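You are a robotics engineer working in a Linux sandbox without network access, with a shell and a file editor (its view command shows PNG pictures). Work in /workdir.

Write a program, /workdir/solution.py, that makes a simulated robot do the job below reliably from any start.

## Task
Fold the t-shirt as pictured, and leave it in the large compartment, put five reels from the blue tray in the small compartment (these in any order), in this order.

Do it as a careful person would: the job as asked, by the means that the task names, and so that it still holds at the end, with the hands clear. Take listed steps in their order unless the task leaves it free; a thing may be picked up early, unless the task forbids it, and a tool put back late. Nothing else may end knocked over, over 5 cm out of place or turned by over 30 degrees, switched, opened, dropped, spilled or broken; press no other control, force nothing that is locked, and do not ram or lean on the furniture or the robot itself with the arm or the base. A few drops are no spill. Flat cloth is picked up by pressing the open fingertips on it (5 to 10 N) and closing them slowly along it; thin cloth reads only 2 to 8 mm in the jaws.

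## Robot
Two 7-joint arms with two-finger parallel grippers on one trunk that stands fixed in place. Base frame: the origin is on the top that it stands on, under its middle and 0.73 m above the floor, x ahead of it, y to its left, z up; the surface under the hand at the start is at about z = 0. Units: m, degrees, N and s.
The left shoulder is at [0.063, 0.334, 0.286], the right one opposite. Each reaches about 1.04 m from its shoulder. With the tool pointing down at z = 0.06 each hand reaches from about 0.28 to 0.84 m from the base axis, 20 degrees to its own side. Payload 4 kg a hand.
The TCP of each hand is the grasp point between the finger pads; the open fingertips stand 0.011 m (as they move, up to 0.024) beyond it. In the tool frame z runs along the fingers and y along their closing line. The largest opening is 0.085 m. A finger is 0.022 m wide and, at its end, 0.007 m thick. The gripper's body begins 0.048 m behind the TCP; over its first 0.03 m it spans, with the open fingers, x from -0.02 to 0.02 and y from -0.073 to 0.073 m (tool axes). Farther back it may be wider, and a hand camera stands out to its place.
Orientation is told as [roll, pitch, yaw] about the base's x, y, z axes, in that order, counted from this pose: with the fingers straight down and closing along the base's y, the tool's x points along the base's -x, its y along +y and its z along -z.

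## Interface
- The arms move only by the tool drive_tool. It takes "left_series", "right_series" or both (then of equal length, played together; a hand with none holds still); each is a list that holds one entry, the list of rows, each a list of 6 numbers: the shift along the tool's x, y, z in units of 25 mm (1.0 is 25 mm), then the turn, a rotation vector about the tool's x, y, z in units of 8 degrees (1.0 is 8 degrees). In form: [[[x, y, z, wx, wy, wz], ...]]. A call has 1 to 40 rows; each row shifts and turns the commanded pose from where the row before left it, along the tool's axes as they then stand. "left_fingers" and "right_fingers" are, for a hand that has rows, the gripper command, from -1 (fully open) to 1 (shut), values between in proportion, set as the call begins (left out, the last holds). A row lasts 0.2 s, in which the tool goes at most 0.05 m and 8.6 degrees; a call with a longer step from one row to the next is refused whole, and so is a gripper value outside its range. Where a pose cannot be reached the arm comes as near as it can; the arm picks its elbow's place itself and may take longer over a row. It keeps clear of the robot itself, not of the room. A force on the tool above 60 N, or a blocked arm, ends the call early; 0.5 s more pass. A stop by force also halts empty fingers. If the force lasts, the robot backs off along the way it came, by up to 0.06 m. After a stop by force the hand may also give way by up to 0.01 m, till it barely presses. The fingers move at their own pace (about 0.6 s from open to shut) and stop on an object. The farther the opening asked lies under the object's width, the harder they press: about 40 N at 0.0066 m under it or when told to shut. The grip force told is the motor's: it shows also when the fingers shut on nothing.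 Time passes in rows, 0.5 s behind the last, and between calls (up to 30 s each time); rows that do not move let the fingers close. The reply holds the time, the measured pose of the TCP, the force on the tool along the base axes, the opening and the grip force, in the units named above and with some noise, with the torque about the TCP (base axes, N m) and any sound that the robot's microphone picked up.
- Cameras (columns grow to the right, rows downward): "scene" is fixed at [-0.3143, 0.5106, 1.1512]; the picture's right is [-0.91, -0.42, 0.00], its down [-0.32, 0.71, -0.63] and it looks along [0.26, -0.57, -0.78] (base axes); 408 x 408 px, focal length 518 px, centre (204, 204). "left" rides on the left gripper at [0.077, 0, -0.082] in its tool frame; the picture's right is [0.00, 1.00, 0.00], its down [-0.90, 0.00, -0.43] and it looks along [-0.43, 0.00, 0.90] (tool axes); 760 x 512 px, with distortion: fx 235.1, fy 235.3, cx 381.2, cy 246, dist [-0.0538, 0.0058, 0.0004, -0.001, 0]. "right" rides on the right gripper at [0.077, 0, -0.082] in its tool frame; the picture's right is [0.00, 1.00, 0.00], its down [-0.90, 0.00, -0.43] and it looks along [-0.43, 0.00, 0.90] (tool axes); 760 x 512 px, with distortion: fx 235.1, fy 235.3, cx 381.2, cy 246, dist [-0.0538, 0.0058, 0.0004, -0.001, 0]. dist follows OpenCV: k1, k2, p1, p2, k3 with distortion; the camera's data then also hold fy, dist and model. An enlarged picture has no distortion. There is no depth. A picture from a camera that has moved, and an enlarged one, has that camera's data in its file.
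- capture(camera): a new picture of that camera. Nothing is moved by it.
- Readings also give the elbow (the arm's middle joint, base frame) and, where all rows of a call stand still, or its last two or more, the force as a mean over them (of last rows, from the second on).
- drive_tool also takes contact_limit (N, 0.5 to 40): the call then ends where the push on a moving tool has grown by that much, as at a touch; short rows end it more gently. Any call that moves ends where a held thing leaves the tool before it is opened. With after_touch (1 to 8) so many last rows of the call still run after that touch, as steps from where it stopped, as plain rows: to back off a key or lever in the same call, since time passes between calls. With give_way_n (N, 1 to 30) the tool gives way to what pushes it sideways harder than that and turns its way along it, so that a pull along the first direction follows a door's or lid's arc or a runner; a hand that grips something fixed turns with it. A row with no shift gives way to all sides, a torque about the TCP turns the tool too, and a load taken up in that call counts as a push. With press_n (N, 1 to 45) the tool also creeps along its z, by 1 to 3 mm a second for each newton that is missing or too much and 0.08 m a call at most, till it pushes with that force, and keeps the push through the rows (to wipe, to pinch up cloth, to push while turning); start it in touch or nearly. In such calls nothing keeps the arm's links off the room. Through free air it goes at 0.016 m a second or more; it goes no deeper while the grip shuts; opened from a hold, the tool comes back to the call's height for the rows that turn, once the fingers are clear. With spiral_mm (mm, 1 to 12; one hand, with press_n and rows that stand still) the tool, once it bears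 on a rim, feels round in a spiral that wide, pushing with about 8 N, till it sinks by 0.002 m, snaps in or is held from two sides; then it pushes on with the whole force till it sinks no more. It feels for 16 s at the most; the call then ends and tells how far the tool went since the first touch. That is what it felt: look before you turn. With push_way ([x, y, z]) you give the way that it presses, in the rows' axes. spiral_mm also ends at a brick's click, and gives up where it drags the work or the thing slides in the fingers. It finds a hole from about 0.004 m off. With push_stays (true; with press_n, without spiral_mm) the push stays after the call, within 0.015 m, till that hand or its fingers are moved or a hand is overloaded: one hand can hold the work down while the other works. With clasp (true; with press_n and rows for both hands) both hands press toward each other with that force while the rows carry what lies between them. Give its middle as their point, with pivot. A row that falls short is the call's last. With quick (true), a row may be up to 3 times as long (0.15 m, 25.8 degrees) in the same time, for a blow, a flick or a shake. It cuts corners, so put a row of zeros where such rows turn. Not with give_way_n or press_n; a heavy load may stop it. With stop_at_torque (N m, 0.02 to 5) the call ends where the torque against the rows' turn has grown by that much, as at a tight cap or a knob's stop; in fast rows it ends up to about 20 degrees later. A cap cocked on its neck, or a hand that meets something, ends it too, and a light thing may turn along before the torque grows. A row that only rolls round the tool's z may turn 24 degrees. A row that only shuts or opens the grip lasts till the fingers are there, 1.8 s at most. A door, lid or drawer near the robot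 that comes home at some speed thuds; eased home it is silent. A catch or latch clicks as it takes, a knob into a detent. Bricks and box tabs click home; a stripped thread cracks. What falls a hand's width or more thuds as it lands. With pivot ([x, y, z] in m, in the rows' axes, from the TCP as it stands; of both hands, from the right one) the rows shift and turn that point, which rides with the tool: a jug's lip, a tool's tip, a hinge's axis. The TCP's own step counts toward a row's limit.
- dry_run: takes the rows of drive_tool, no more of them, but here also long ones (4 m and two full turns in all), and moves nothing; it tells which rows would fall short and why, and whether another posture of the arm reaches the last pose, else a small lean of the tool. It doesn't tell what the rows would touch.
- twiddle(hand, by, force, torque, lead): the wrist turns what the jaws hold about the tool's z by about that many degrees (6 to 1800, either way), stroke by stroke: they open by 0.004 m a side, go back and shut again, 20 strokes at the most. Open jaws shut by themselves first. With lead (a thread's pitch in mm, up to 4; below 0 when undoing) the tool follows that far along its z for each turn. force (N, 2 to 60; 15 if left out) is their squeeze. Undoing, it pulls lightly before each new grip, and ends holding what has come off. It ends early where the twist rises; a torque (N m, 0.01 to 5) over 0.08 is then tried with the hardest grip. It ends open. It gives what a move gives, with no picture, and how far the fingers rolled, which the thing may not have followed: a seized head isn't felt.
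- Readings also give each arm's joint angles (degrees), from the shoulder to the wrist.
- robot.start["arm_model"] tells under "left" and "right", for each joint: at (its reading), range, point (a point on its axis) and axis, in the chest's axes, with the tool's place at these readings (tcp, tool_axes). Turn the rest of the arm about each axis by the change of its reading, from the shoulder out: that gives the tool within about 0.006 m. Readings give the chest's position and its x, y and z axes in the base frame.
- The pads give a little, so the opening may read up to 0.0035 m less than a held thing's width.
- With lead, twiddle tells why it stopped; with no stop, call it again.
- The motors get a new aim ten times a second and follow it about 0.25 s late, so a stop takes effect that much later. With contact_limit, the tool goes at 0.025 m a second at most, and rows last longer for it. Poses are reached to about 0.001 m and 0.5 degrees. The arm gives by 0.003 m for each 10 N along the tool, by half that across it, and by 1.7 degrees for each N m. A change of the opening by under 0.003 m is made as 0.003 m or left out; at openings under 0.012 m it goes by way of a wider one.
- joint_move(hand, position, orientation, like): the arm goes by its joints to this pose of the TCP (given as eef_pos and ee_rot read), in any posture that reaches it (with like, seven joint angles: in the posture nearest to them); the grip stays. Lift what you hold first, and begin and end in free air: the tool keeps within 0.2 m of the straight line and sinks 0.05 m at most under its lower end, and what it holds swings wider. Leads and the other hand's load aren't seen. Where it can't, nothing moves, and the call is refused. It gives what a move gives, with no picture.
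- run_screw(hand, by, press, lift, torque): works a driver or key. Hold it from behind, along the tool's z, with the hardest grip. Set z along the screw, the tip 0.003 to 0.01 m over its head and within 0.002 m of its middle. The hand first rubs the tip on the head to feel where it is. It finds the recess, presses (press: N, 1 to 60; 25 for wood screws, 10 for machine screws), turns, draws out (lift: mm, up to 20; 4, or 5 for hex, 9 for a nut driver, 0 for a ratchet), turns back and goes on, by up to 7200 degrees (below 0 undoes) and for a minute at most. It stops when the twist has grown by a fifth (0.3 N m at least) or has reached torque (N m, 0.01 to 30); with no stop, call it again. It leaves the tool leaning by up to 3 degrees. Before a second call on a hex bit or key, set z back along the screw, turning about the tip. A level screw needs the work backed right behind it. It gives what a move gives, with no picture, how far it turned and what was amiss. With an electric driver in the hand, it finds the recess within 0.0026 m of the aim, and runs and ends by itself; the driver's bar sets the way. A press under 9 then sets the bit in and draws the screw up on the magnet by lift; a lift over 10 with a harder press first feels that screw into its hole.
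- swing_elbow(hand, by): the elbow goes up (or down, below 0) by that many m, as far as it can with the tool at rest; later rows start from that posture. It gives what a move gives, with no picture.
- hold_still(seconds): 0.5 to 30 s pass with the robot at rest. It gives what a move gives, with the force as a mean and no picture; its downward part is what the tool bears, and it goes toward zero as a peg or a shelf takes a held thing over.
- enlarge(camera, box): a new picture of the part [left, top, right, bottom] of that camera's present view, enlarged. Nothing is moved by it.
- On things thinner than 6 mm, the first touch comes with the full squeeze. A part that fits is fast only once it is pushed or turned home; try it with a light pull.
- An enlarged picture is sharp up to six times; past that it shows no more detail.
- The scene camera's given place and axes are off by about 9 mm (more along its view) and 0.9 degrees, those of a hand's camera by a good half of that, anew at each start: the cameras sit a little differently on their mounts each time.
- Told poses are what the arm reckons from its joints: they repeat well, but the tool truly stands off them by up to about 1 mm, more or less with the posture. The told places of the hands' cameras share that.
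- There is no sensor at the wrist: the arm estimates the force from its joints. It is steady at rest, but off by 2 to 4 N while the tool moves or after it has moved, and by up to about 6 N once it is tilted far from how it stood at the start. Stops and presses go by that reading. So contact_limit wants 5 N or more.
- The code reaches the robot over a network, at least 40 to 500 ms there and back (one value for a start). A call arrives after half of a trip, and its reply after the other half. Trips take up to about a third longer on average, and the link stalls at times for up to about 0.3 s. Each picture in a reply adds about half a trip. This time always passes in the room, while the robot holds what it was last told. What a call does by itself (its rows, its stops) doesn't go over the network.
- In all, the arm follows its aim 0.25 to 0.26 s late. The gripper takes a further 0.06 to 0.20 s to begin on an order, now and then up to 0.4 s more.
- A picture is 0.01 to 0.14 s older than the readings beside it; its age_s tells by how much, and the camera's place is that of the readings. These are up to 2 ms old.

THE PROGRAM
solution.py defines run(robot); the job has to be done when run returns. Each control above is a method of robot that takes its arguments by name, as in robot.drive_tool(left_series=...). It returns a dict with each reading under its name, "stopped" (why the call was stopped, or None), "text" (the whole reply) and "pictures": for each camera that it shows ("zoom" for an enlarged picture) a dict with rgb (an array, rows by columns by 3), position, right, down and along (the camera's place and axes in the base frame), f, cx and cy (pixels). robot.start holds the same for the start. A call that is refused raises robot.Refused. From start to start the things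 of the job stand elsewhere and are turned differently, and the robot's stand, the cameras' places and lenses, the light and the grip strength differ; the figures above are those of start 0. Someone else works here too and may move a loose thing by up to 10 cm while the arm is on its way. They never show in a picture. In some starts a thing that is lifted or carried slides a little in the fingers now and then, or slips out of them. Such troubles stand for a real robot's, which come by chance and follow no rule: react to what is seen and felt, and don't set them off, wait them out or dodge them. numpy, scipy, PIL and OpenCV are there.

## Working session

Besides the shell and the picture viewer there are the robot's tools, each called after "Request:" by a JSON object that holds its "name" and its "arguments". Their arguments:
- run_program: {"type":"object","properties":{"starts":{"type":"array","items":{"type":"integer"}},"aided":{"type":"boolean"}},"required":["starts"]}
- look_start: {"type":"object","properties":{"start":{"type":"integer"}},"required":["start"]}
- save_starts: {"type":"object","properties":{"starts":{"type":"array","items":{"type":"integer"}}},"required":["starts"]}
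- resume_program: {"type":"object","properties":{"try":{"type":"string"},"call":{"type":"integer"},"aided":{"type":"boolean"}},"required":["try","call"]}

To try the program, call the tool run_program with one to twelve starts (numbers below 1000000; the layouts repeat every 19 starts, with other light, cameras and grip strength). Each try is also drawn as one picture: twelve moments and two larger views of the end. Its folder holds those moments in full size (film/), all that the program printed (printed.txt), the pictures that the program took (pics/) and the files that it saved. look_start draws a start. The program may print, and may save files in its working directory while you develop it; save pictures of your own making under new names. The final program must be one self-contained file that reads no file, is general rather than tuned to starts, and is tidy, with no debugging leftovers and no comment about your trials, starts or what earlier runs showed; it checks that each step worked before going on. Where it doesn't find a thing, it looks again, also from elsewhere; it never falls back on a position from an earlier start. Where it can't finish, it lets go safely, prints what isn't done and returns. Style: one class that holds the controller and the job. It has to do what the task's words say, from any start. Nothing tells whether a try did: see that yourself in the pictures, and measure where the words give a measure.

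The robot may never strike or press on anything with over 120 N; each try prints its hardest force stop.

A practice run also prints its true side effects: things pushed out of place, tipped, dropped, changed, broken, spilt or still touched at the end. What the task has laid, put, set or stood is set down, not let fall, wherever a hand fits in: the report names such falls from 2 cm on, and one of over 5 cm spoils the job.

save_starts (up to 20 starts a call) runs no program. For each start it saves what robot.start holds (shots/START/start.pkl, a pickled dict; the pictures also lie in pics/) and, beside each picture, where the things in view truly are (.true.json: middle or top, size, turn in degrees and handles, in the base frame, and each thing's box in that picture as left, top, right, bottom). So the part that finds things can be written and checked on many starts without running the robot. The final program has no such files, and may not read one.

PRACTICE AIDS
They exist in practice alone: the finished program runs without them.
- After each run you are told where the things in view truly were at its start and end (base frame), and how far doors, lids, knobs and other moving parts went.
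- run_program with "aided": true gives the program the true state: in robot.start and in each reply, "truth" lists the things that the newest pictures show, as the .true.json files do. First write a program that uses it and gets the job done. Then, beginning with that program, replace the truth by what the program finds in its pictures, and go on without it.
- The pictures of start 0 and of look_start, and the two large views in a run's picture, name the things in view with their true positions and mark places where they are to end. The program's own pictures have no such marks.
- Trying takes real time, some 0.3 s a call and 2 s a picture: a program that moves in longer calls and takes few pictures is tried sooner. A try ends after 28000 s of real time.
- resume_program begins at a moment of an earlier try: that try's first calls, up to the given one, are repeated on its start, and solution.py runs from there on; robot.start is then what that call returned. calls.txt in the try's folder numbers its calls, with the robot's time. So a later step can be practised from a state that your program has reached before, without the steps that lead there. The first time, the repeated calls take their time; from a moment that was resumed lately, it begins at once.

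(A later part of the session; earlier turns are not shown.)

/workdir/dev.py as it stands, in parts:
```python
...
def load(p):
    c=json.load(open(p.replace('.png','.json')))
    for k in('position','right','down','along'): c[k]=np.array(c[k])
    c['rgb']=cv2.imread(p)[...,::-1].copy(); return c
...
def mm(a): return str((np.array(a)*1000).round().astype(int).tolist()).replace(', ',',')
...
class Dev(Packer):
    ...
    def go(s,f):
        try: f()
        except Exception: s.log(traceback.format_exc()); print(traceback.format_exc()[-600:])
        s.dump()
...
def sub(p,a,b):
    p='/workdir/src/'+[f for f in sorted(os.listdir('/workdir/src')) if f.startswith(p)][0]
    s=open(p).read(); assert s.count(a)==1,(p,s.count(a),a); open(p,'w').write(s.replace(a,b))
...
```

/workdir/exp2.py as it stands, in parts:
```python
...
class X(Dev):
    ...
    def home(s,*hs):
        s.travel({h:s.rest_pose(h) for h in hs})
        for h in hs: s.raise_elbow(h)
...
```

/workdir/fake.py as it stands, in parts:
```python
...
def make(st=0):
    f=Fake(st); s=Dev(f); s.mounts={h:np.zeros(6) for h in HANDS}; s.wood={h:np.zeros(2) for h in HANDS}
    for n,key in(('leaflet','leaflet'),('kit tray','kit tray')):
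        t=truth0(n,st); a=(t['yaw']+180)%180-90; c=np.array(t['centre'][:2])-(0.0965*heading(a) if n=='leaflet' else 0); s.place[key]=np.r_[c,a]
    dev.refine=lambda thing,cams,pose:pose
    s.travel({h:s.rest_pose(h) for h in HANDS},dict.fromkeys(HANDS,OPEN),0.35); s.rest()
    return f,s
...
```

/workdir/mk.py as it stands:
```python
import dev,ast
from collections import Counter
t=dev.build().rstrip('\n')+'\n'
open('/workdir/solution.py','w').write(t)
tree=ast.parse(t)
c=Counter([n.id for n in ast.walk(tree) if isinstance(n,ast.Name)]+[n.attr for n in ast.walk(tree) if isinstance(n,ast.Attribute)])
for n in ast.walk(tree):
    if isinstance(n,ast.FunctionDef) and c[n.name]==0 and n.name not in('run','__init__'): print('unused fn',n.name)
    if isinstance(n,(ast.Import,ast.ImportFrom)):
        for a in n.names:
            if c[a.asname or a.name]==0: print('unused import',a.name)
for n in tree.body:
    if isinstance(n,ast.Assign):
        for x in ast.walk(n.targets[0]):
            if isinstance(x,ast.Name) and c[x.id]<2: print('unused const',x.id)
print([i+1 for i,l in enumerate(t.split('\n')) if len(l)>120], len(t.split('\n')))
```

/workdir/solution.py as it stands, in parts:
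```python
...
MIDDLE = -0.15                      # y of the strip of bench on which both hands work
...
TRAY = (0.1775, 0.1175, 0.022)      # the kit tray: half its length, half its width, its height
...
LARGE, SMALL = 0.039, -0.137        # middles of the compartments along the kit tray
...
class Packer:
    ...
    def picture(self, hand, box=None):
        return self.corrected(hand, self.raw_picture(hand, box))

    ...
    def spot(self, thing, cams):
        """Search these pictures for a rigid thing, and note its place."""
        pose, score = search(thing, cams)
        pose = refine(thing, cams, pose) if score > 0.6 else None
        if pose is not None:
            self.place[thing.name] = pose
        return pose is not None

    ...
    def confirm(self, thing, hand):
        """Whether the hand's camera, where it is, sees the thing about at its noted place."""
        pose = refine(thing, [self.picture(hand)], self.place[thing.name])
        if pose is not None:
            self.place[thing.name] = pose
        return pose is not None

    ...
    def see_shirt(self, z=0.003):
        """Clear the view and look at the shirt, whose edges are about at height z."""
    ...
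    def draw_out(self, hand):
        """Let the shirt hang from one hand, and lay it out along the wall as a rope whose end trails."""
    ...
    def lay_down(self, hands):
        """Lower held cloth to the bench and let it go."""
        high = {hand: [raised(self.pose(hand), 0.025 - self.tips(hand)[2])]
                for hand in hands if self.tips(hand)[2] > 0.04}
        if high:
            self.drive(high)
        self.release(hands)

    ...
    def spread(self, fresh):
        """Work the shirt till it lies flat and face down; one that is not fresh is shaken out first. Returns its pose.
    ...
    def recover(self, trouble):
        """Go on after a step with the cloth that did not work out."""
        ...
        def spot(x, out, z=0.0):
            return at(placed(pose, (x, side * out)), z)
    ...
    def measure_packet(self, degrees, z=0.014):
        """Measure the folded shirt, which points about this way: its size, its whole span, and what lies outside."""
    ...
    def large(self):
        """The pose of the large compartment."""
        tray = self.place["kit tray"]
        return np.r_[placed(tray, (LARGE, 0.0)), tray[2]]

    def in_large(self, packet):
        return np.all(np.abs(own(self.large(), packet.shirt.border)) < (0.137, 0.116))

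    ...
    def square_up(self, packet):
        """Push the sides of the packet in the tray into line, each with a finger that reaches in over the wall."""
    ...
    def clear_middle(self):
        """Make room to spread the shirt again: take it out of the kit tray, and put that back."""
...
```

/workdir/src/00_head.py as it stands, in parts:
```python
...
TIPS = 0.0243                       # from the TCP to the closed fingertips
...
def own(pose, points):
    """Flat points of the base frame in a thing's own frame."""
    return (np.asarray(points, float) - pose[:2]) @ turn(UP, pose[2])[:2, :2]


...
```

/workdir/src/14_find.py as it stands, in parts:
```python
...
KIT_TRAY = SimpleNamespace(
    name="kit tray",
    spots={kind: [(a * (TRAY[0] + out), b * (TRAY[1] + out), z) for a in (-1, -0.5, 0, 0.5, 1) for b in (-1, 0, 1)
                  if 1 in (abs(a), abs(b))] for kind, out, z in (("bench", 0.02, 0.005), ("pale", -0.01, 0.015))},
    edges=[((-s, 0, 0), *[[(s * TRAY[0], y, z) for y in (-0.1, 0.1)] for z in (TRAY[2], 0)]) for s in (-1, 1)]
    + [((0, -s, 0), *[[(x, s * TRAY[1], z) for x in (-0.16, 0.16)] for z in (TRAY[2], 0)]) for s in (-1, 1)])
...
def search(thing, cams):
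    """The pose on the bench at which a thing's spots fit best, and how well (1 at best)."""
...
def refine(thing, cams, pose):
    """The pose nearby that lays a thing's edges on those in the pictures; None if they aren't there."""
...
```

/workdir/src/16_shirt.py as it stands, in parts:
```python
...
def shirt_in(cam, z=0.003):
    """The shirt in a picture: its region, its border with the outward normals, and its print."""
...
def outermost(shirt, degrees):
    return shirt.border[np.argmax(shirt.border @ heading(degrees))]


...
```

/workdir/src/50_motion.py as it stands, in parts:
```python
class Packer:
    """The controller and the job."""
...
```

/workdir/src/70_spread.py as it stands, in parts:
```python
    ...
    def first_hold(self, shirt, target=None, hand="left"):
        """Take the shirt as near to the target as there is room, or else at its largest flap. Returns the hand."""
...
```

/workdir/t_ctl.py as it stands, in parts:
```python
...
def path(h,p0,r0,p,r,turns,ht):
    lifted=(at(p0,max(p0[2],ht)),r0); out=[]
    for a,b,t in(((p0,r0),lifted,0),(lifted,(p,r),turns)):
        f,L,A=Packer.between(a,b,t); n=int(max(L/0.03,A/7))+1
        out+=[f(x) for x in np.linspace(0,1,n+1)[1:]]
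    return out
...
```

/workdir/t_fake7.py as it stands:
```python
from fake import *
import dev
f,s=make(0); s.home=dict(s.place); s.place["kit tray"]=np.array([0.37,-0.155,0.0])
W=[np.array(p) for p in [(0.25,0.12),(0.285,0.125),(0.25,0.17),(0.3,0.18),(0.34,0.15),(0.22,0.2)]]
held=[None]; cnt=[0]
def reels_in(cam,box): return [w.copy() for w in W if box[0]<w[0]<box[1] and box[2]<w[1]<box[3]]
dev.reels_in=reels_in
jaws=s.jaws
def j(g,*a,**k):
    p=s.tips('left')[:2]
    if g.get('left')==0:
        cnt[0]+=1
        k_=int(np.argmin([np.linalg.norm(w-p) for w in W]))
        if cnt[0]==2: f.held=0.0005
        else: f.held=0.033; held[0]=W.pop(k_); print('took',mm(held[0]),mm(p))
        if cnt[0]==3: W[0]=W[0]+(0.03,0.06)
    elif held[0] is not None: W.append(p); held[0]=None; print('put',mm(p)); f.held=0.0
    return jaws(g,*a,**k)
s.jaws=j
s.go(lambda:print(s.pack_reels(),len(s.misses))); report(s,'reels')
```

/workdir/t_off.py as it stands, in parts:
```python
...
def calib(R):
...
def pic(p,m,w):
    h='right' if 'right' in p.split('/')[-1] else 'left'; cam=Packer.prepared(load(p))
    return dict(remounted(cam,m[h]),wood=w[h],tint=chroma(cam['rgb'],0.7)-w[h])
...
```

View /workdir/w/m.png

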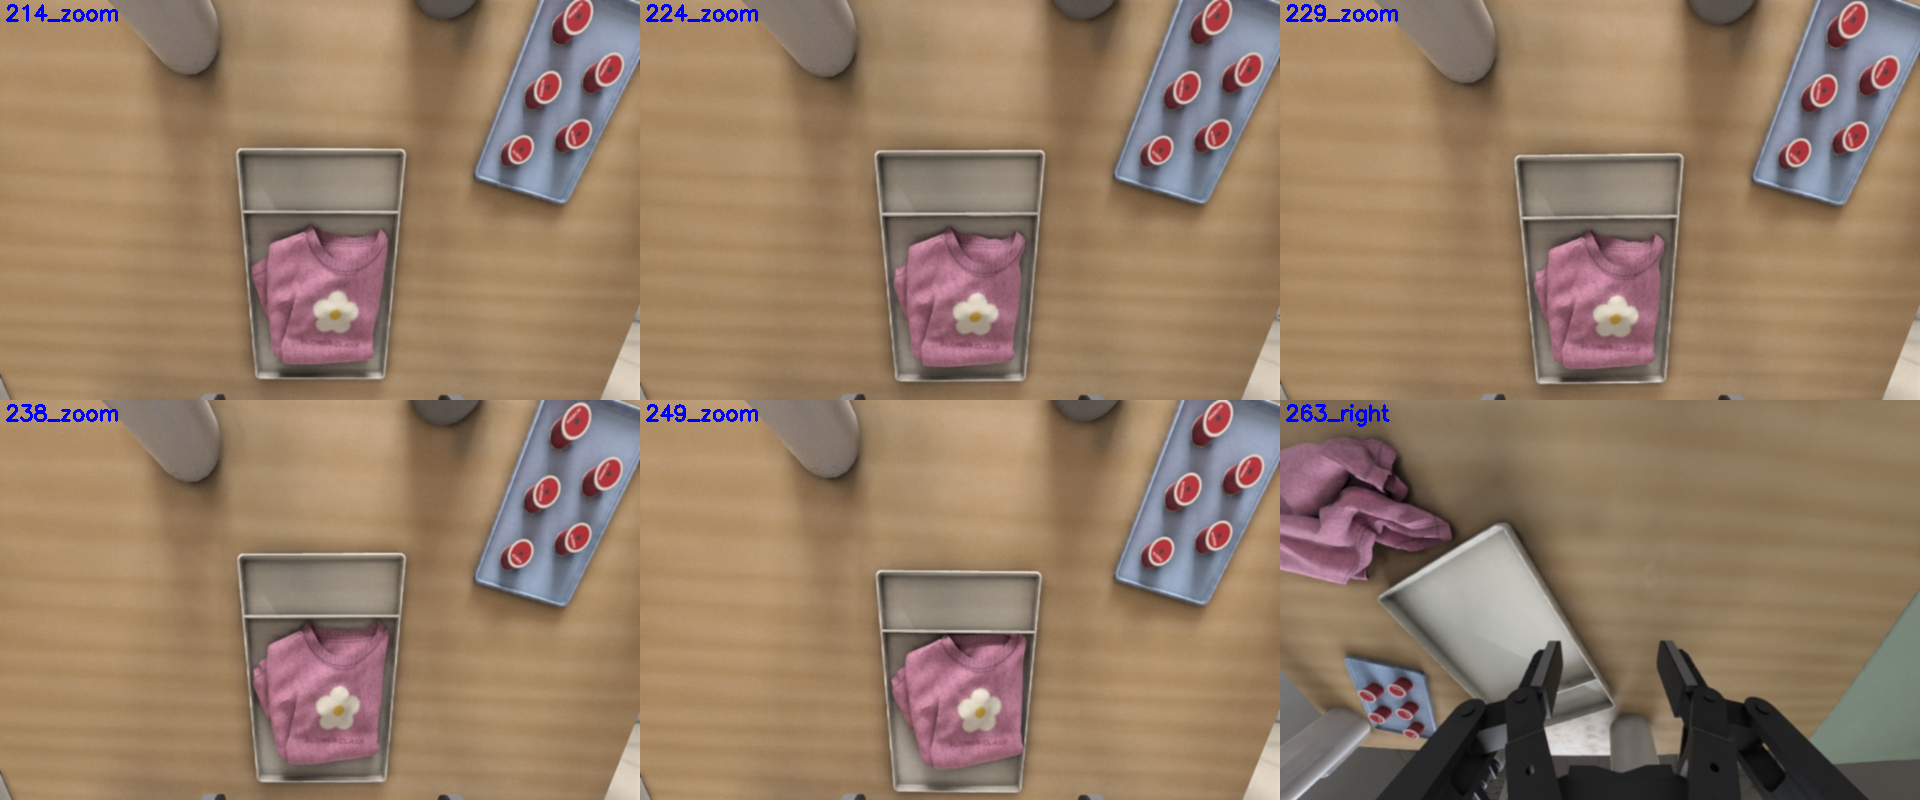

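```bash
cd /workdir && cat > t_take.py <<'E'
from fake import *
import t_off,re
ref=dev.refine
f,s=make(0); dev.refine=ref
def aim(shirt,tray):
    got=[]
    s.place['kit tray']=np.array(tray,float); s.pinch=lambda g,*a:got.append(g); s.rest=lambda *a:None
    Packer.first_hold(s,shirt,outermost(shirt,150)); (p,r),=got[0].values(); return (p+TIPS*r[:,2])[:2],r[:,1]
R='/workdir/runs/038_start117'; m,w=t_off.calib(R)
for n in('229','238','249'):
    cam=t_off.pic(f'{R}/pics/{n}_zoom.png',m,w); sh=shirt_in(cam)
    pose,score=search(KIT_TRAY,[cam]); true=refine(KIT_TRAY,[cam],pose)
    p,c=aim(sh,(0.37,-0.155,0))
    print(n,'tray',true,round(score,2),'pinch in tray frame',mm(own(true,p)),'closing',np.round(c,2))
E
python t_take.py; grep -n "KIT_TRAY = " -B3 -A10 src/14_find.py; grep -n "0\.099\|0\.098\|0\.1\b" src/14_find.py
```

```text
229 tray [ 0.3702832  -0.15379715 -0.06403422] 0.87 pinch in tray frame [-53,81] closing [-1. -0. -0.]
238 tray [ 0.37006311 -0.15333829  0.05513008] 0.87 pinch in tray frame [-71,80] closing [-1. -0. -0.]
249 tray [ 0.39392671 -0.15786788 -0.39272248] 0.87 pinch in tray frame [-82,84] closing [-1. -0. -0.]
18-    + [((0, -s, 0), [on_panel(s * PANEL_HALF, 0.005), on_panel(s * PANEL_HALF, 0.2)],
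19-        [(0.005, s * PANEL_HALF, 0), (0.18, s * PANEL_HALF, 0)]) for s in (-1, 1)])
20-
21:KIT_TRAY = SimpleNamespace(
22-    name="kit tray",
23-    spots={kind: [(a * (TRAY[0] + out), b * (TRAY[1] + out), z) for a in (-1, -0.5, 0, 0.5, 1) for b in (-1, 0, 1)
24-                  if 1 in (abs(a), abs(b))] for kind, out, z in (("bench", 0.02, 0.005), ("pale", -0.01, 0.015))},
25-    edges=[((-s, 0, 0), *[[(s * TRAY[0], y, z) for y in (-0.1, 0.1)] for z in (TRAY[2], 0)]) for s in (-1, 1)]
26-    + [((0, -s, 0), *[[(x, s * TRAY[1], z) for x in (-0.16, 0.16)] for z in (TRAY[2], 0)]) for s in (-1, 1)])
27-
28-
29-def paleness(cam):
30-    """About 0 on the wooden bench, the green bench and the blue tray, 0.2 on white, grey and cream."""
31-    red, blue = np.moveaxis(cam["tint"], -1, 0)
15:           "pale": [on_panel(y, up) for y in np.linspace(-0.195, 0.195, 7) for up in (0.015, 0.1)],
25:    edges=[((-s, 0, 0), *[[(s * TRAY[0], y, z) for y in (-0.1, 0.1)] for z in (TRAY[2], 0)]) for s in (-1, 1)]
48:        score += total / (count + 0.1 * len(spots)) / len(thing.spots)
63:            if np.isfinite(rise).all() and rise.max() > 0.1:
```

```bash
cd /workdir && for f in $(grep -l "in the tray is not neat" runs/0[23]*/printed.txt); do echo "$f: $(grep -A1 'in the tray is not neat' $f | tail -1 | cut -c1-110)"; done
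python - <<'E'
from dev import sub
sub('00','''LARGE, SMALL = 0.039, -0.137        # middles of the compartments along the kit tray
''','''LARGE, SMALL = 0.039, -0.137        # middles of the compartments along the kit tray
DIVIDER = -0.098                    # and the wall between them
''')
sub('70','''        worth -= np.abs((np.abs(own(self.place["kit tray"], points)) - TRAY[:2]).max(1)) < 0.035
''','''        in_tray = own(self.place["kit tray"], points)
        worth -= np.abs((np.abs(in_tray) - TRAY[:2]).max(1)) < 0.035
        worth -= np.all(np.abs(in_tray - (DIVIDER, 0.0)) < (0.055, TRAY[1]), axis=1)
''')
sub('60','''    def overview(self, hand="left", y=MIDDLE):''','''    def sight(self, thing, hand):
        """Whether the hand's camera, where it is, finds the thing at its noted place or elsewhere."""
        return self.confirm(thing, hand) or self.spot(thing, [self.picture(hand)])

    def overview(self, hand="left", y=MIDDLE):''')
sub('80','''if self.confirm(KIT_TRAY, "left") or self.spot(KIT_TRAY, [self.picture("left")]):''','''if self.sight(KIT_TRAY, "left"):''')
sub('75','''        if self.confirm(KIT_TRAY, "left") or self.spot(KIT_TRAY, [self.picture("left")]):
            if packet.outside[1] > 0.005 and self.in_large(packet):
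                self.square_up(packet)
                packet = self.measure_packet(self.large()[2], 0.02)
''','''        if self.sight(KIT_TRAY, "left") and packet.outside[1] > 0.005 and self.in_large(packet):
            self.square_up(packet)
            packet = self.measure_packet(self.large()[2], 0.02)
''')
sub('75','''        shirt = self.see_shirt()
        if np.any(np.all(np.abs(own(self.place["kit tray"], shirt.border)) < np.add(TRAY[:2], 0.02), axis=1)):
            for _ in range(4):
                try:
                    hand = self.first_hold(shirt, outermost(shirt, 150))
                    self.draw_out(hand)
                    self.lay_down([hand])
                    break
                except Failed as trouble:
                    self.recover(trouble)
                    shirt = self.see_shirt()
''','''        for _ in range(4):
            shirt = self.see_shirt()
            self.sight(KIT_TRAY, "left")
            if (np.abs(own(self.place["kit tray"], shirt.border)) - TRAY[:2]).max(axis=1).min() > 0.02:
                break
            try:
                hand = self.first_hold(shirt, (shirt.middle + outermost(shirt, 150)) / 2)
                self.draw_out(hand)
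                self.lay_down([hand])
                break
            except Failed as trouble:
                self.recover(trouble)
''')
E
sed -i 's/Packer.first_hold(s,shirt,outermost(shirt,150))/Packer.first_hold(s,shirt,(shirt.middle+outermost(shirt,150))\/2)/; s/p,c=aim(sh,(0.37,-0.155,0))/p,c=aim(sh,true); print("  refine from noted",refine(KIT_TRAY,[cam],np.array([0.37,-0.155,0.0])))/' t_take.py; python t_take.py; python t_fake2.py 2>&1 | grep -A4 "fold hem" | cut -c1-160;  python t_fake7.py | tail -5 | cut -c1-80
cat > exp27.py <<'E'
import sys; sys.path.insert(0,'/workdir')
import dev
from dev import *
def resumed(robot,run):
    z=pickle.load(open('/workdir/shots/15/start.pkl','rb'))
    robot.start['arm_model']=z['arm_model']; robot.start.setdefault('chest position',z['chest position'])
    s=Dev(robot); s.mounts,s.wood=pickle.load(open(f'/workdir/runs/{run}/calib.pkl','rb'))
    s.place['kit tray']=np.array([0.37,-0.155,0.0]); s.home['kit tray']=np.array([0.194,-0.535,8.0]); return s
def run(robot):
    s=resumed(robot,'038_start117')
    s.go(s.clear_middle)
E
ls runs/038_start117/calib.pkl; cp exp27.py solution.py
```

```text
runs/025_start35/printed.txt: ing of the above exception, another exception occurred:
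runs/026_start48/printed.txt: Trying again: the sides did not fold straight
runs/028_start67/printed.txt: Not done: folding the shirt into the large compartment (the shirt would not lie flat).
runs/028_start68/printed.txt: Not done: the shirt is in the tray, but it is not true to size.
runs/028_start69/printed.txt: Not done: the shirt is in the tray, but something sticks out.
runs/028_start73/printed.txt: Not done: the shirt is in the tray, but it is not true to size.
runs/028_start74/printed.txt: Trying again: the left hand has no hold of the cloth
runs/033_start102/printed.txt: The folded shirt measures 194 x 222 mm.
runs/038_start117/printed.txt: Trying again: stopped in row 3 (left hand): the held thing left the tool; the commanded pose is now the measur
  refine from noted [ 0.37028339 -0.15379737 -0.06404063]
229 tray [ 0.3702832  -0.15379715 -0.06403422] 0.87 pinch in tray frame [-13,49] closing [-1. -0. -0.]
  refine from noted [ 0.37006309 -0.15334002  0.05560288]
238 tray [ 0.37006311 -0.15333829  0.05513008] 0.87 pinch in tray frame [-29,47] closing [-1. -0. -0.]
  refine from noted [ 0.39392871 -0.1578693  -0.38832484]
249 tray [ 0.39392671 -0.15786788 -0.39272248] 0.87 pinch in tray frame [-36,57] closing [-1. -0. -0.]
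fold hem
  129s
  >>> set_upright @26 44s right [0.450,-0. | #35 63s/0 r [224,-441,269] [0,-11,90] F[0,0,0] g3.0 q[0,-10,39,122,-1, |    !! ['SHORT left q7=-164']
  >>> set_upright @26 44s right [0.450,-0. | #37 64s/1 r [224,-436,269] [0,-11,90] F[0,0,0] g3.0 q[0,-11,38,122,-1, |    !! ['SHORT left q7=-164']
  >>> set_upright @26 44s right [0.450,-0. | #38 67s/1 r [415,-436,44] [7,-11,89] F[0,0,0] g3.0 q[-1,41,32,111,-36, |    !! ['SHORT left q7=-164']
5 1
reels
  90s
  >> find_reel @67 76s  | #68 77s/2 l [230,100,220] [0,17,0] F[0,0,0] g85.0 q[-1
  >> pick_reel @69 77s shirt (-0.085) | #70 79s/2 l [280,180,116] [0,0,90] F[0,0
runs/038_start117/calib.pkl
```

Request:
{"name": "resume_program", "arguments": {"try": "038_start117", "call": 186, "aided": true}}

```text
start 117: the program ran to its end; ended at 507 s after 24 calls; force stops 0; side effects: none; picture: runs/039_start117/film.png
truly, at the start (base frame, m): pink t-shirt middle [0.186, -0.169, 0.032], its own corners (two of the hem, then the upper outer ends) [[0.265, -0.165, 0.001], [0.193, -0.174, 0.001], [0.137, -0.071, 0.001], [0.241, -0.246, 0.001]], the middle of its top edge [0.102, -0.147, 0.005], 20% lying open; reel middle [0.061, 0.152, 0.015], turned 136.0 degrees; small compartment top [0.058, -0.555, 0.004], turned -82.0 degrees; reel middle [0.11, 0.208, 0.015], turned 161.0 degrees; reel middle [0.177, 0.191, 0.015], turned -149.0 degrees; reel middle [0.195, 0.119, 0.015], turned -124.0 degrees; reel middle [0.128, 0.135, 0.015], turned -174.0 degrees; folding leaflet middle [0.525, -0.19, 0.133], turned -88.0 degrees; kit tray middle [0.194, -0.535, 0.011], turned -82.0 degrees
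truly, at the end (base frame, m): large compartment top [0.234, -0.529, 0.004], turned -82.0 degrees; pink t-shirt middle [0.497, 0.261, 0.021], its own corners (two of the hem, then the upper outer ends) [[0.547, 0.182, 0.002], [0.468, 0.329, 0.018], [0.465, 0.267, 0.028], [0.538, 0.289, 0.039]], the middle of its top edge [0.464, 0.334, 0.016], 23% lying open; reel middle [0.061, 0.152, 0.015], turned 136.0 degrees; small compartment top [0.059, -0.554, 0.004], turned -82.0 degrees; reel middle [0.11, 0.208, 0.015], turned 161.0 degrees; reel middle [0.177, 0.191, 0.015], turned -149.0 degrees; reel middle [0.195, 0.119, 0.015], turned -124.0 degrees; reel middle [0.128, 0.135, 0.015], turned -174.0 degrees; kit tray middle [0.195, -0.535, 0.011], turned -82.0 degrees; blue tray middle [0.136, 0.167, 0.005], turned -104.0 degrees; folding leaflet middle [0.545, -0.971, 0.133], turned -90.0 degrees
```

```bash
cd /workdir && python mk.py && cp solution.py old/solution_039.py && cut -c1-170 runs/039_start117/log.txt | head -70
```

```text
[] 1649
> clear_middle @0 450s 
#1 453s/3 l [449,281,300] [0,0,-180] F[3,-2,0] g85.1 q[15,12,10,94,-2,73,-4] 
   S top 43 own [[327,-217,16],[316,-111,13],[407,-195,8],[402,-128,24]] neck [306,-116,8] open 0.27
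#2 458s/7 l [374,-150,390] [0,5,0] F[1,-1,0] g85.1 q[49,46,-27,23,16,114,118] 
#3 458s enlarge left
   shirt s003.jpg mid[412,-151] area 0.042 print 1.16
>> sight @3 458s kit tray left
#4 458s capture left
   refine kit tray [0.370,-0.155,0.000] -> [0.369,-0.154,-0.287] true [0.371,-0.154,0.000]
<< sight True
>> first_hold @4 458s shirt [0.356,-0.106]
>>> pinch @4 458s {left:([0.356,-0.106,0.024],<(3, 3)>)} 0.040 0.180
#5 462s/17 l [357,-108,55] [0,0,90] F[3,0,1] g39.6 q[71,47,26,88,-25,49,53] 
   S top 43 own [[327,-217,16],[315,-111,13],[407,-195,8],[402,-128,24]] neck [306,-116,8] open 0.27
#6 464s/29 l [359,-107,33] [0,1,90] F[3,0,16] g41.2 q[70,49,24,89,-26,46,54] 
   S top 44 own [[327,-217,16],[315,-110,9],[407,-195,9],[400,-127,15]] neck [304,-116,8] open 0.28
#7 470s/65 l [359,-109,35] [0,1,90] F[2,1,18] g8.5 q[70,49,24,89,-25,46,54] 
   S top 47 own [[323,-220,13],[326,-112,16],[402,-197,9],[391,-129,17]] neck [322,-116,21] open 0.25
<< first_hold left
>> draw_out @7 470s left
#8 473s/85 l [459,-210,545] [-26,32,90] F[0,-1,-2] g7.1 q[72,26,35,44,-16,72,36] 
   S top 555 own [[384,-169,379],[448,-231,506],[436,-272,475],[492,-248,503]] neck [444,-231,503] open 0.14
#9 477s/105 l [502,341,95] [0,0,90] F[0,-1,0] g6.9 q[18,35,29,105,-24,45,114] 
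   S top 95 own [[547,183,2],[480,324,46],[467,268,31],[532,290,46]] neck [475,331,46] open 0.21
>> lay_down @9 477s (left)
#10 478s/113 l [501,341,50] [0,0,90] F[1,-1,0] g6.9 q[17,40,27,107,-28,38,117] 
   S top 56 own [[547,183,2],[477,327,18],[465,268,27],[536,291,37]] neck [470,330,18] open 0.22
#11 479s/121 l [501,341,50] [0,0,90] F[1,-2,-1] g39.6 q[16,40,27,107,-28,38,117] 
   S top 57 own [[547,182,2],[473,327,17],[466,267,28],[540,290,37]] neck [463,332,18] open 0.23
#12 481s/128 l [502,341,120] [0,0,90] F[1,-2,0] g39.6 q[20,33,32,104,-22,49,113] 
   S top 60 own [[547,182,2],[468,329,18],[464,267,28],[538,289,39]] neck [464,334,16] open 0.23
#13 483s/131 l [450,279,300] [0,0,-180] F[2,-1,-2] g39.6 q[62,34,92,95,-34,87,32] 
   S top 60 own [[547,182,2],[468,329,18],[465,267,28],[538,289,39]] neck [464,334,16] open 0.23
>> set_upright @13 483s left [0.450,0.280,0.300] <(3, 3)>
#14 489s/142 lJ [450,280,300] [0,0,180] F[3,0,2] g39.6 q[1,12,-7,93,1,73,-8] 
>> slide_tray @14 489s [0.194,-0.535,8.000]
#15 491s/146 r [409,-269,194] [0,0,180] F[-1,1,1] g60.0 q[21,14,14,113,-4,53,-5] 
#16 491s capture right
   refine kit tray [0.369,-0.154,-0.287] -> [0.370,-0.155,0.011] true [0.371,-0.154,0.000]
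#17 494s/153 r [409,-270,59] [0,0,180] F[-2,0,1] g17.7 q[17,30,11,123,-11,27,2] 
>>> feel_to @17 494s right ([0.409,-0.271,0.034],<(3, 3)>)
#18 496s/154 r [410,-271,34] [0,0,180] F[-1,0,1] g17.7 q[16,34,9,123,-13,23,3] 
<<< feel_to 0.001
#19 497s/156 r [410,-271,34] [0,0,180] F[-1,0,1] g2.8 q[15,34,9,124,-13,22,3] 
#20 502s/166 r [249,-644,35] [0,0,-172] F[1,0,0] g2.8 q[-59,34,0,121,0,23,66] 
#21 504s/168 r [250,-644,35] [0,0,-172] F[0,-1,-1] g17.9 q[-59,34,0,121,0,23,66] 
#22 505s/169 r [250,-644,85] [0,0,-172] F[0,0,-2] g17.9 q[-59,27,0,119,0,32,66] 
#23 506s/170 r [250,-644,194] [0,0,-172] F[-1,0,0] g60.5 q[-59,15,-1,110,0,53,66] 
#24 506s capture right
   refine kit tray [0.194,-0.535,8.000] -> [0.195,-0.536,8.131] true [0.195,-0.535,8.000]
```

View /workdir/runs/039_start117/film.png

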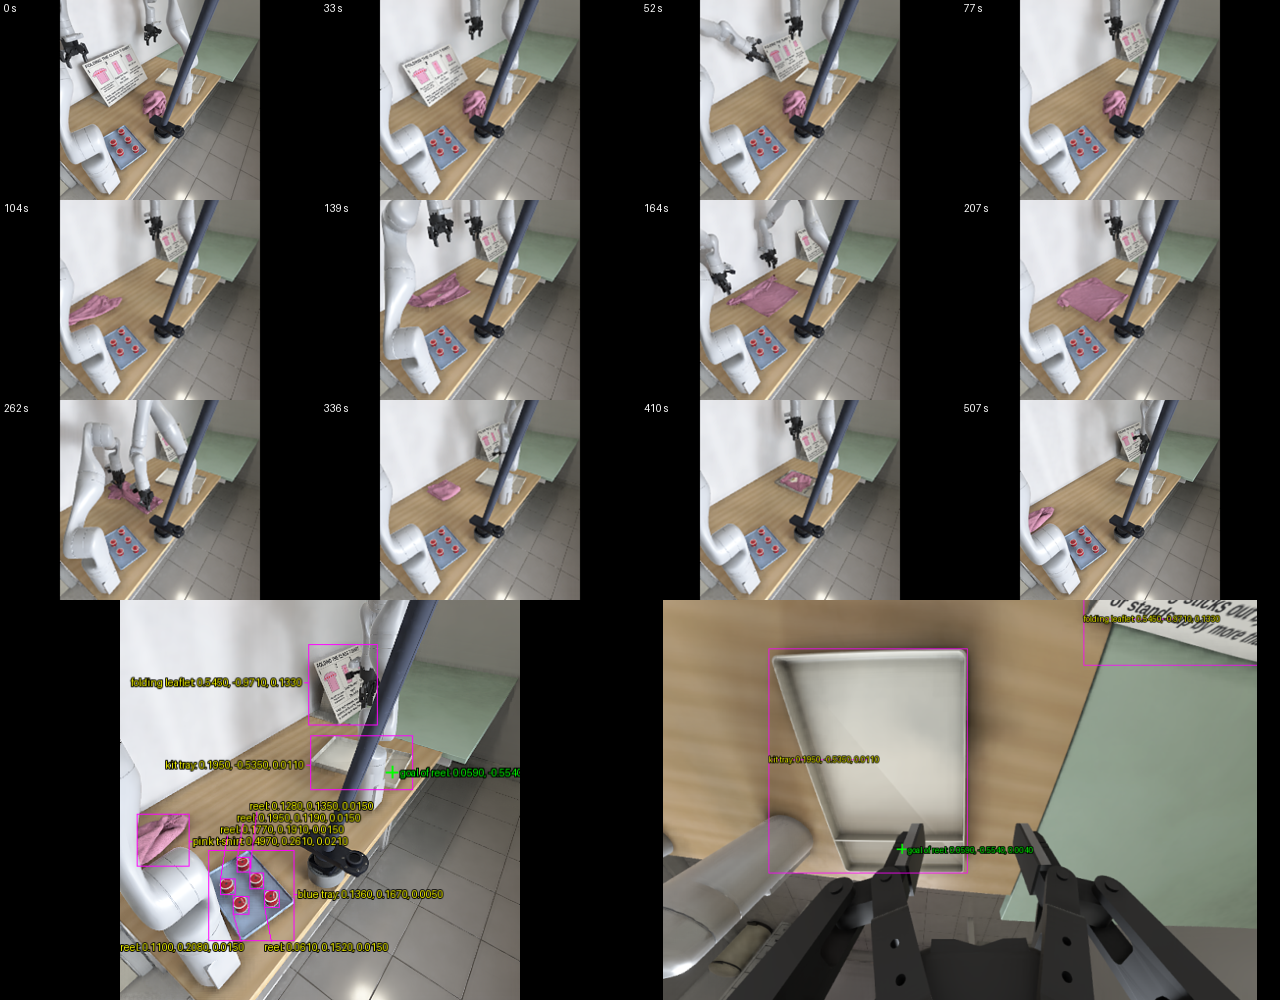

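```bash
cd /workdir && cat > exp28.py <<'E'
import sys,time; sys.path.insert(0,'/workdir')
import dev
from dev import *
class Enough(Exception): pass
def resumed(robot,run):
    z=pickle.load(open('/workdir/shots/15/start.pkl','rb'))
    robot.start['arm_model']=z['arm_model']; robot.start.setdefault('chest position',z['chest position'])
    s=Dev(robot); s.mounts,s.wood=pickle.load(open(f'/workdir/runs/{run}/calib.pkl','rb'))
    s.reels=[np.array(p) for p in((0.061,0.152),(0.11,0.208),(0.177,0.191),(0.195,0.119),(0.128,0.135))]
    s.place['kit tray']=np.array([0.37,-0.155,0.0]); s.home['kit tray']=np.array([0.194,-0.535,8.0]); return s
def run(robot):
    s=resumed(robot,'038_start117')
    call=Dev.call
    def guarded(self,*a,**k):
        if self.state['time']>760: raise Enough
        return call(self,*a,**k)
    Dev.call=guarded
    def job():
        try:
            s.clear_middle(); print('spread at',s.spread(False),s.state['time'])
        except Enough: print('cut short by the test')
    s.go(job)
E
cp exp28.py solution.py
```

```text
(no output)
```

Request:
{"name": "resume_program", "arguments": {"try": "038_start117", "call": 186, "aided": true}}

```text
start 117: the program ran to its end; ended at 761 s after 162 calls; force stops 0; side effects: none; picture: runs/040_start117/film.png
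truly, at the start (base frame, m): pink t-shirt middle [0.186, -0.169, 0.032], its own corners (two of the hem, then the upper outer ends) [[0.265, -0.165, 0.001], [0.193, -0.174, 0.001], [0.137, -0.071, 0.001], [0.241, -0.246, 0.001]], the middle of its top edge [0.102, -0.147, 0.005], 20% lying open; reel middle [0.061, 0.152, 0.015], turned 136.0 degrees; small compartment top [0.058, -0.555, 0.004], turned -82.0 degrees; reel middle [0.11, 0.208, 0.015], turned 161.0 degrees; reel middle [0.177, 0.191, 0.015], turned -149.0 degrees; reel middle [0.195, 0.119, 0.015], turned -124.0 degrees; reel middle [0.128, 0.135, 0.015], turned -174.0 degrees; folding leaflet middle [0.525, -0.19, 0.133], turned -88.0 degrees; kit tray middle [0.194, -0.535, 0.011], turned -82.0 degrees
truly, at the end (base frame, m): large compartment top [0.234, -0.529, 0.004], turned -82.0 degrees; pink t-shirt middle [0.495, 0.261, 0.022], its own corners (two of the hem, then the upper outer ends) [[0.523, 0.199, 0.002], [0.461, 0.331, 0.017], [0.458, 0.274, 0.029], [0.53, 0.291, 0.038]], the middle of its top edge [0.457, 0.336, 0.015], 23% lying open; reel middle [0.061, 0.152, 0.015], turned 136.0 degrees; small compartment top [0.06, -0.554, 0.004], turned -82.0 degrees; reel middle [0.11, 0.208, 0.015], turned 161.0 degrees; reel middle [0.177, 0.191, 0.015], turned -149.0 degrees; reel middle [0.195, 0.119, 0.015], turned -124.0 degrees; reel middle [0.128, 0.135, 0.015], turned -174.0 degrees; kit tray middle [0.196, -0.535, 0.011], turned -82.0 degrees; blue tray middle [0.136, 0.167, 0.005], turned -104.0 degrees
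Trying again: the left hand has no hold of the cloth
Trying again: the left hand has no hold of the cloth
Trying again: the left hand has no hold of the cloth
Trying again: the left hand has no hold of the cloth
Trying again: the left hand has no hold of the cloth
Trying again: the left hand has no hold of the cloth
Trying again: the left hand has no hold of the cloth
cut short by the test
```

```bash
cd /workdir && python mk.py; cp old/solution_038.py solution.py; grep -v "S top" runs/040_start117/log.txt | cut -c1-150 | sed -n 42,110p; grep "shirt s\|first_hold @\|pinch @" runs/040_start117/log.txt | cut -c1-120; ls runs/040_start117 runs/040_start117/pics | tr '\n' ' '; python - <<'E'
import cv2,glob,numpy as np
Z=sorted(glob.glob('runs/040_start117/pics/*zoom.png')); S=sorted(glob.glob('runs/040_start117/s*.jpg'))
ims=[cv2.imread(p) for p in Z[1:3]+S[1:3]]
ims=[cv2.resize(i,(800,int(800*i.shape[0]/i.shape[1]))) for i in ims]; ims=[np.pad(i[:520],((0,520-min(i.shape[0],520)),(0,0),(0,0))) for i in ims]
cv2.imwrite('w/m.png',np.vstack([np.hstack(ims[:2]),np.hstack(ims[2:])]))
E
```

```text
[] 1649
#25 508s/229 r [449,-551,300] [0,0,-180] F[0,1,0] g60.5 q[-33,19,-5,83,1,76,28] 
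#26 511s/233 l [374,-150,389] [0,5,0] F[1,0,1] g85.1 q[46,48,-45,23,30,116,113] 
#27 511s enlarge left
   shirt s027.jpg mid[493,263] area 0.034 print 0.16
   settle 17 [0.165,-0.150,0.000] 0.00
   match 4 hem None
   sleeves None
>> first_hold @27 511s shirt None left
>>> pinch @27 511s {left:([0.504,0.420,0.024],<(3, 3)>)} 0.040 0.180
#28 516s/241 l [506,419,53] [0,0,90] F[2,0,-1] g40.5 q[-25,41,-20,103,21,39,82] 
#29 518s/247 l [503,419,24] [0,0,90] F[3,0,0] g40.5 q[-23,44,-18,104,22,35,80] 
#30 519s/254 l [504,419,24] [0,0,90] F[1,1,0] g0.0 q[-23,44,-18,104,22,35,80] 
#31 520s/257 l [504,420,55] [0,0,90] F[2,-1,-1] g0.0 q[-25,40,-21,103,21,39,83] 
#32 522s/259 l [504,420,54] [0,0,90] F[2,-1,-1] g40.0 q[-25,41,-21,103,21,39,82] 
#33 524s/264 l [504,420,22] [0,0,90] F[2,-1,0] g40.0 q[-24,44,-18,104,23,35,81] 
#34 525s/268 l [504,420,22] [0,0,90] F[1,0,0] g0.0 q[-23,44,-18,104,23,34,80] 
#35 526s/271 l [504,420,55] [0,0,90] F[2,0,0] g0.0 q[-25,41,-20,103,21,39,82] 
#36 528s/273 l [504,420,55] [0,0,90] F[1,0,-1] g40.0 q[-25,41,-21,103,21,39,82] 
#37 530s/282 l [504,420,21] [0,0,90] F[2,0,0] g40.0 q[-23,44,-18,104,23,34,80] 
#38 531s/286 l [504,420,22] [0,0,90] F[2,0,0] g0.0 q[-23,44,-18,104,23,34,80] 
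#39 532s/289 l [504,420,54] [0,0,90] F[2,-1,-1] g0.0 q[-25,40,-20,103,21,39,82] 
#40 533s/291 l [503,420,55] [0,0,90] F[2,-1,1] g40.0 q[-25,40,-20,103,21,39,81] 
<<< pinch FAILED @40 the left hand has no hold of the cloth
<< first_hold FAILED @40 the left hand has no hold of the cloth
>> recover @40 533s the left hand has no hold of the cloth
>>> put_down_cloth @40 533s 
#41 535s/294 l [503,420,54] [0,0,90] F[2,-2,1] g40.0 q[-25,40,-20,103,21,39,81] 
#41 535s/294 r [450,-551,300] [0,0,-180] F[0,0,0] g60.5 q[-33,19,-5,83,1,76,28] 
#42 536s/296 l [504,420,161] [0,0,90] F[2,2,0] g40.0 q[-29,31,-26,97,15,55,87] 
#43 540s/301 l [449,280,299] [0,0,180] F[1,1,0] g40.0 q[38,14,39,94,-9,75,3] 
>> set_upright @43 540s left [0.450,0.280,0.300] <(3, 3)>
#44 542s/306 lJ [449,281,300] [0,0,180] F[4,0,-2] g40.0 q[1,12,-6,93,1,74,-8] 
#45 546s/311 l [376,-151,390] [0,5,0] F[3,-2,0] g85.1 q[46,48,-45,22,30,116,114] 
#46 546s enlarge left
   shirt s046.jpg mid[493,263] area 0.034 print 0.17
   settle 17 [0.165,-0.150,0.000] 0.00
   match 4 hem None
   sleeves None
>> first_hold @46 546s shirt None left
>>> pinch @46 546s {left:([0.503,0.420,0.024],<(3, 3)>)} 0.040 0.180
#47 551s/321 l [506,420,54] [0,0,90] F[2,-1,0] g39.6 q[-24,40,-19,103,20,39,83] 
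#48 553s/329 l [502,419,24] [0,0,90] F[2,-2,0] g39.6 q[-23,43,-17,104,21,34,82] 
#49 554s/335 l [502,419,24] [0,0,90] F[2,-2,0] g0.0 q[-23,43,-17,104,21,34,82] 
#50 555s/339 l [503,420,54] [0,0,90] F[3,0,0] g0.0 q[-24,40,-19,104,20,38,83] 
#51 557s/341 l [503,420,54] [0,0,90] F[3,0,0] g40.0 q[-24,40,-19,103,20,38,83] 
#52 559s/346 l [503,420,22] [0,0,90] F[3,-1,0] g40.0 q[-23,44,-17,104,21,34,82] 
#53 560s/350 l [503,420,22] [0,0,90] F[2,-2,0] g0.0 q[-22,44,-17,104,22,34,81] 
#54 561s/352 l [503,420,55] [0,0,90] F[2,-2,1] g0.0 q[-24,40,-19,103,20,39,83] 
#55 563s/354 l [503,421,55] [0,0,90] F[2,-2,0] g40.0 q[-25,40,-19,103,20,39,83] 
#56 565s/361 l [502,420,22] [0,0,90] F[3,-1,-1] g40.0 q[-23,44,-17,104,21,34,82] 
#57 566s/366 l [502,420,22] [0,0,90] F[3,-1,-1] g0.0 q[-23,44,-17,105,22,33,81] 
#58 568s/371 l [503,420,53] [0,0,90] F[1,0,0] g0.0 q[-24,40,-19,103,20,39,83] 
#59 569s/373 l [503,420,53] [0,0,90] F[1,0,0] g40.0 q[-24,40,-19,103,20,39,83] 
<<< pinch FAILED @59 the left hand has no hold of the cloth
<< first_hold FAILED @59 the left hand has no hold of the cloth
>> recover @59 569s the left hand has no hold of the cloth
>>> put_down_cloth @59 569s 
#60 570s/375 l [503,420,53] [0,0,90] F[1,0,0] g40.0 q[-24,40,-19,103,20,39,83] 
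#60 570s/375 r [450,-550,300] [0,0,-180] F[0,0,0] g60.5 q[-33,19,-5,83,1,76,28] 
#61 572s/377 l [503,420,160] [0,0,90] F[2,-1,-4] g40.0 q[-28,30,-24,97,15,55,88] 
#62 574s/381 l [451,280,300] [0,0,-180] F[2,0,-1] g40.0 q[36,13,37,94,-8,74,2] 
>> set_upright @62 574s left [0.450,0.280,0.300] <(3, 3)>
#63 577s/385 lJ [450,280,300] [0,0,-180] F[3,0,1] g40.0 q[2,12,-5,93,1,74,-8] 
#64 582s/391 l [373,-149,390] [0,5,0] F[4,-1,-1] g85.1 q[45,48,-45,24,30,115,113] 
#65 582s enlarge left
   shirt s065.jpg mid[493,263] area 0.034 print 0.16
   settle 17 [0.165,-0.150,0.000] 0.00
   match 4 hem None
   sleeves None
   shirt s003.jpg mid[413,-151] area 0.042 print 1.16
>> first_hold @4 457s shirt [0.356,-0.106]
>>> pinch @4 457s {left:([0.356,-0.106,0.024],<(3, 3)>)} 0.040 0.180
   shirt s027.jpg mid[493,263] area 0.034 print 0.16
>> first_hold @27 511s shirt None left
>>> pinch @27 511s {left:([0.504,0.420,0.024],<(3, 3)>)} 0.040 0.180
   shirt s046.jpg mid[493,263] area 0.034 print 0.17
>> first_hold @46 546s shirt None left
>>> pinch @46 546s {left:([0.503,0.420,0.024],<(3, 3)>)} 0.040 0.180
   shirt s065.jpg mid[493,263] area 0.034 print 0.16
>> first_hold @65 582s shirt None left
>>> pinch @65 582s {left:([0.503,0.420,0.024],<(3, 3)>)} 0.040 0.180
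   shirt s084.jpg mid[493,263] area 0.034 print 0.17
>> first_hold @84 617s shirt None left
>>> pinch @84 617s {left:([0.503,0.420,0.024],<(3, 3)>)} 0.040 0.180
   shirt s103.jpg mid[493,262] area 0.034 print 0.17
>> first_hold @103 650s shirt None left
>>> pinch @103 650s {left:([0.503,0.420,0.024],<(3, 3)>)} 0.040 0.180
   shirt s122.jpg mid[493,263] area 0.034 print 0.17
>> first_hold @122 685s shirt None left
>>> pinch @122 685s {left:([0.503,0.420,0.024],<(3, 3)>)} 0.040 0.180
   shirt s141.jpg mid[493,263] area 0.034 print 0.17
>> first_hold @141 720s shirt None left
>>> pinch @141 720s {left:([0.503,0.420,0.024],<(3, 3)>)} 0.040 0.180
   shirt s160.jpg mid[493,262] area 0.034 print 0.18
>> first_hold @160 755s shirt None left
>>> pinch @160 755s {left:([0.503,0.420,0.024],<(3, 3)>)} 0.040 0.180
runs/040_start117: calls.txt film film.png log.txt pics printed.txt s003.jpg s027.jpg s046.jpg s065.jpg s084.jpg s103.jpg s122.jpg s141.jpg s160.jpg solution.py states.pkl  runs/040_start117/pics: 226_zoom.json 226_zoom.png 229_zoom.json 229_zoom.png 230_left.json 230_left.png 243_right.json 243_right.png 252_right.json 252_right.png 255_zoom.json 255_zoom.png 275_zoom.json 275_zoom.png 295_zoom.json 295_zoom.png 315_zoom.json 315_zoom.png 335_zoom.json 335_zoom.png 355_zoom.json 355_zoom.png 375_zoom.json 375_zoom.png 395_zoom.json 395_zoom.png 
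```

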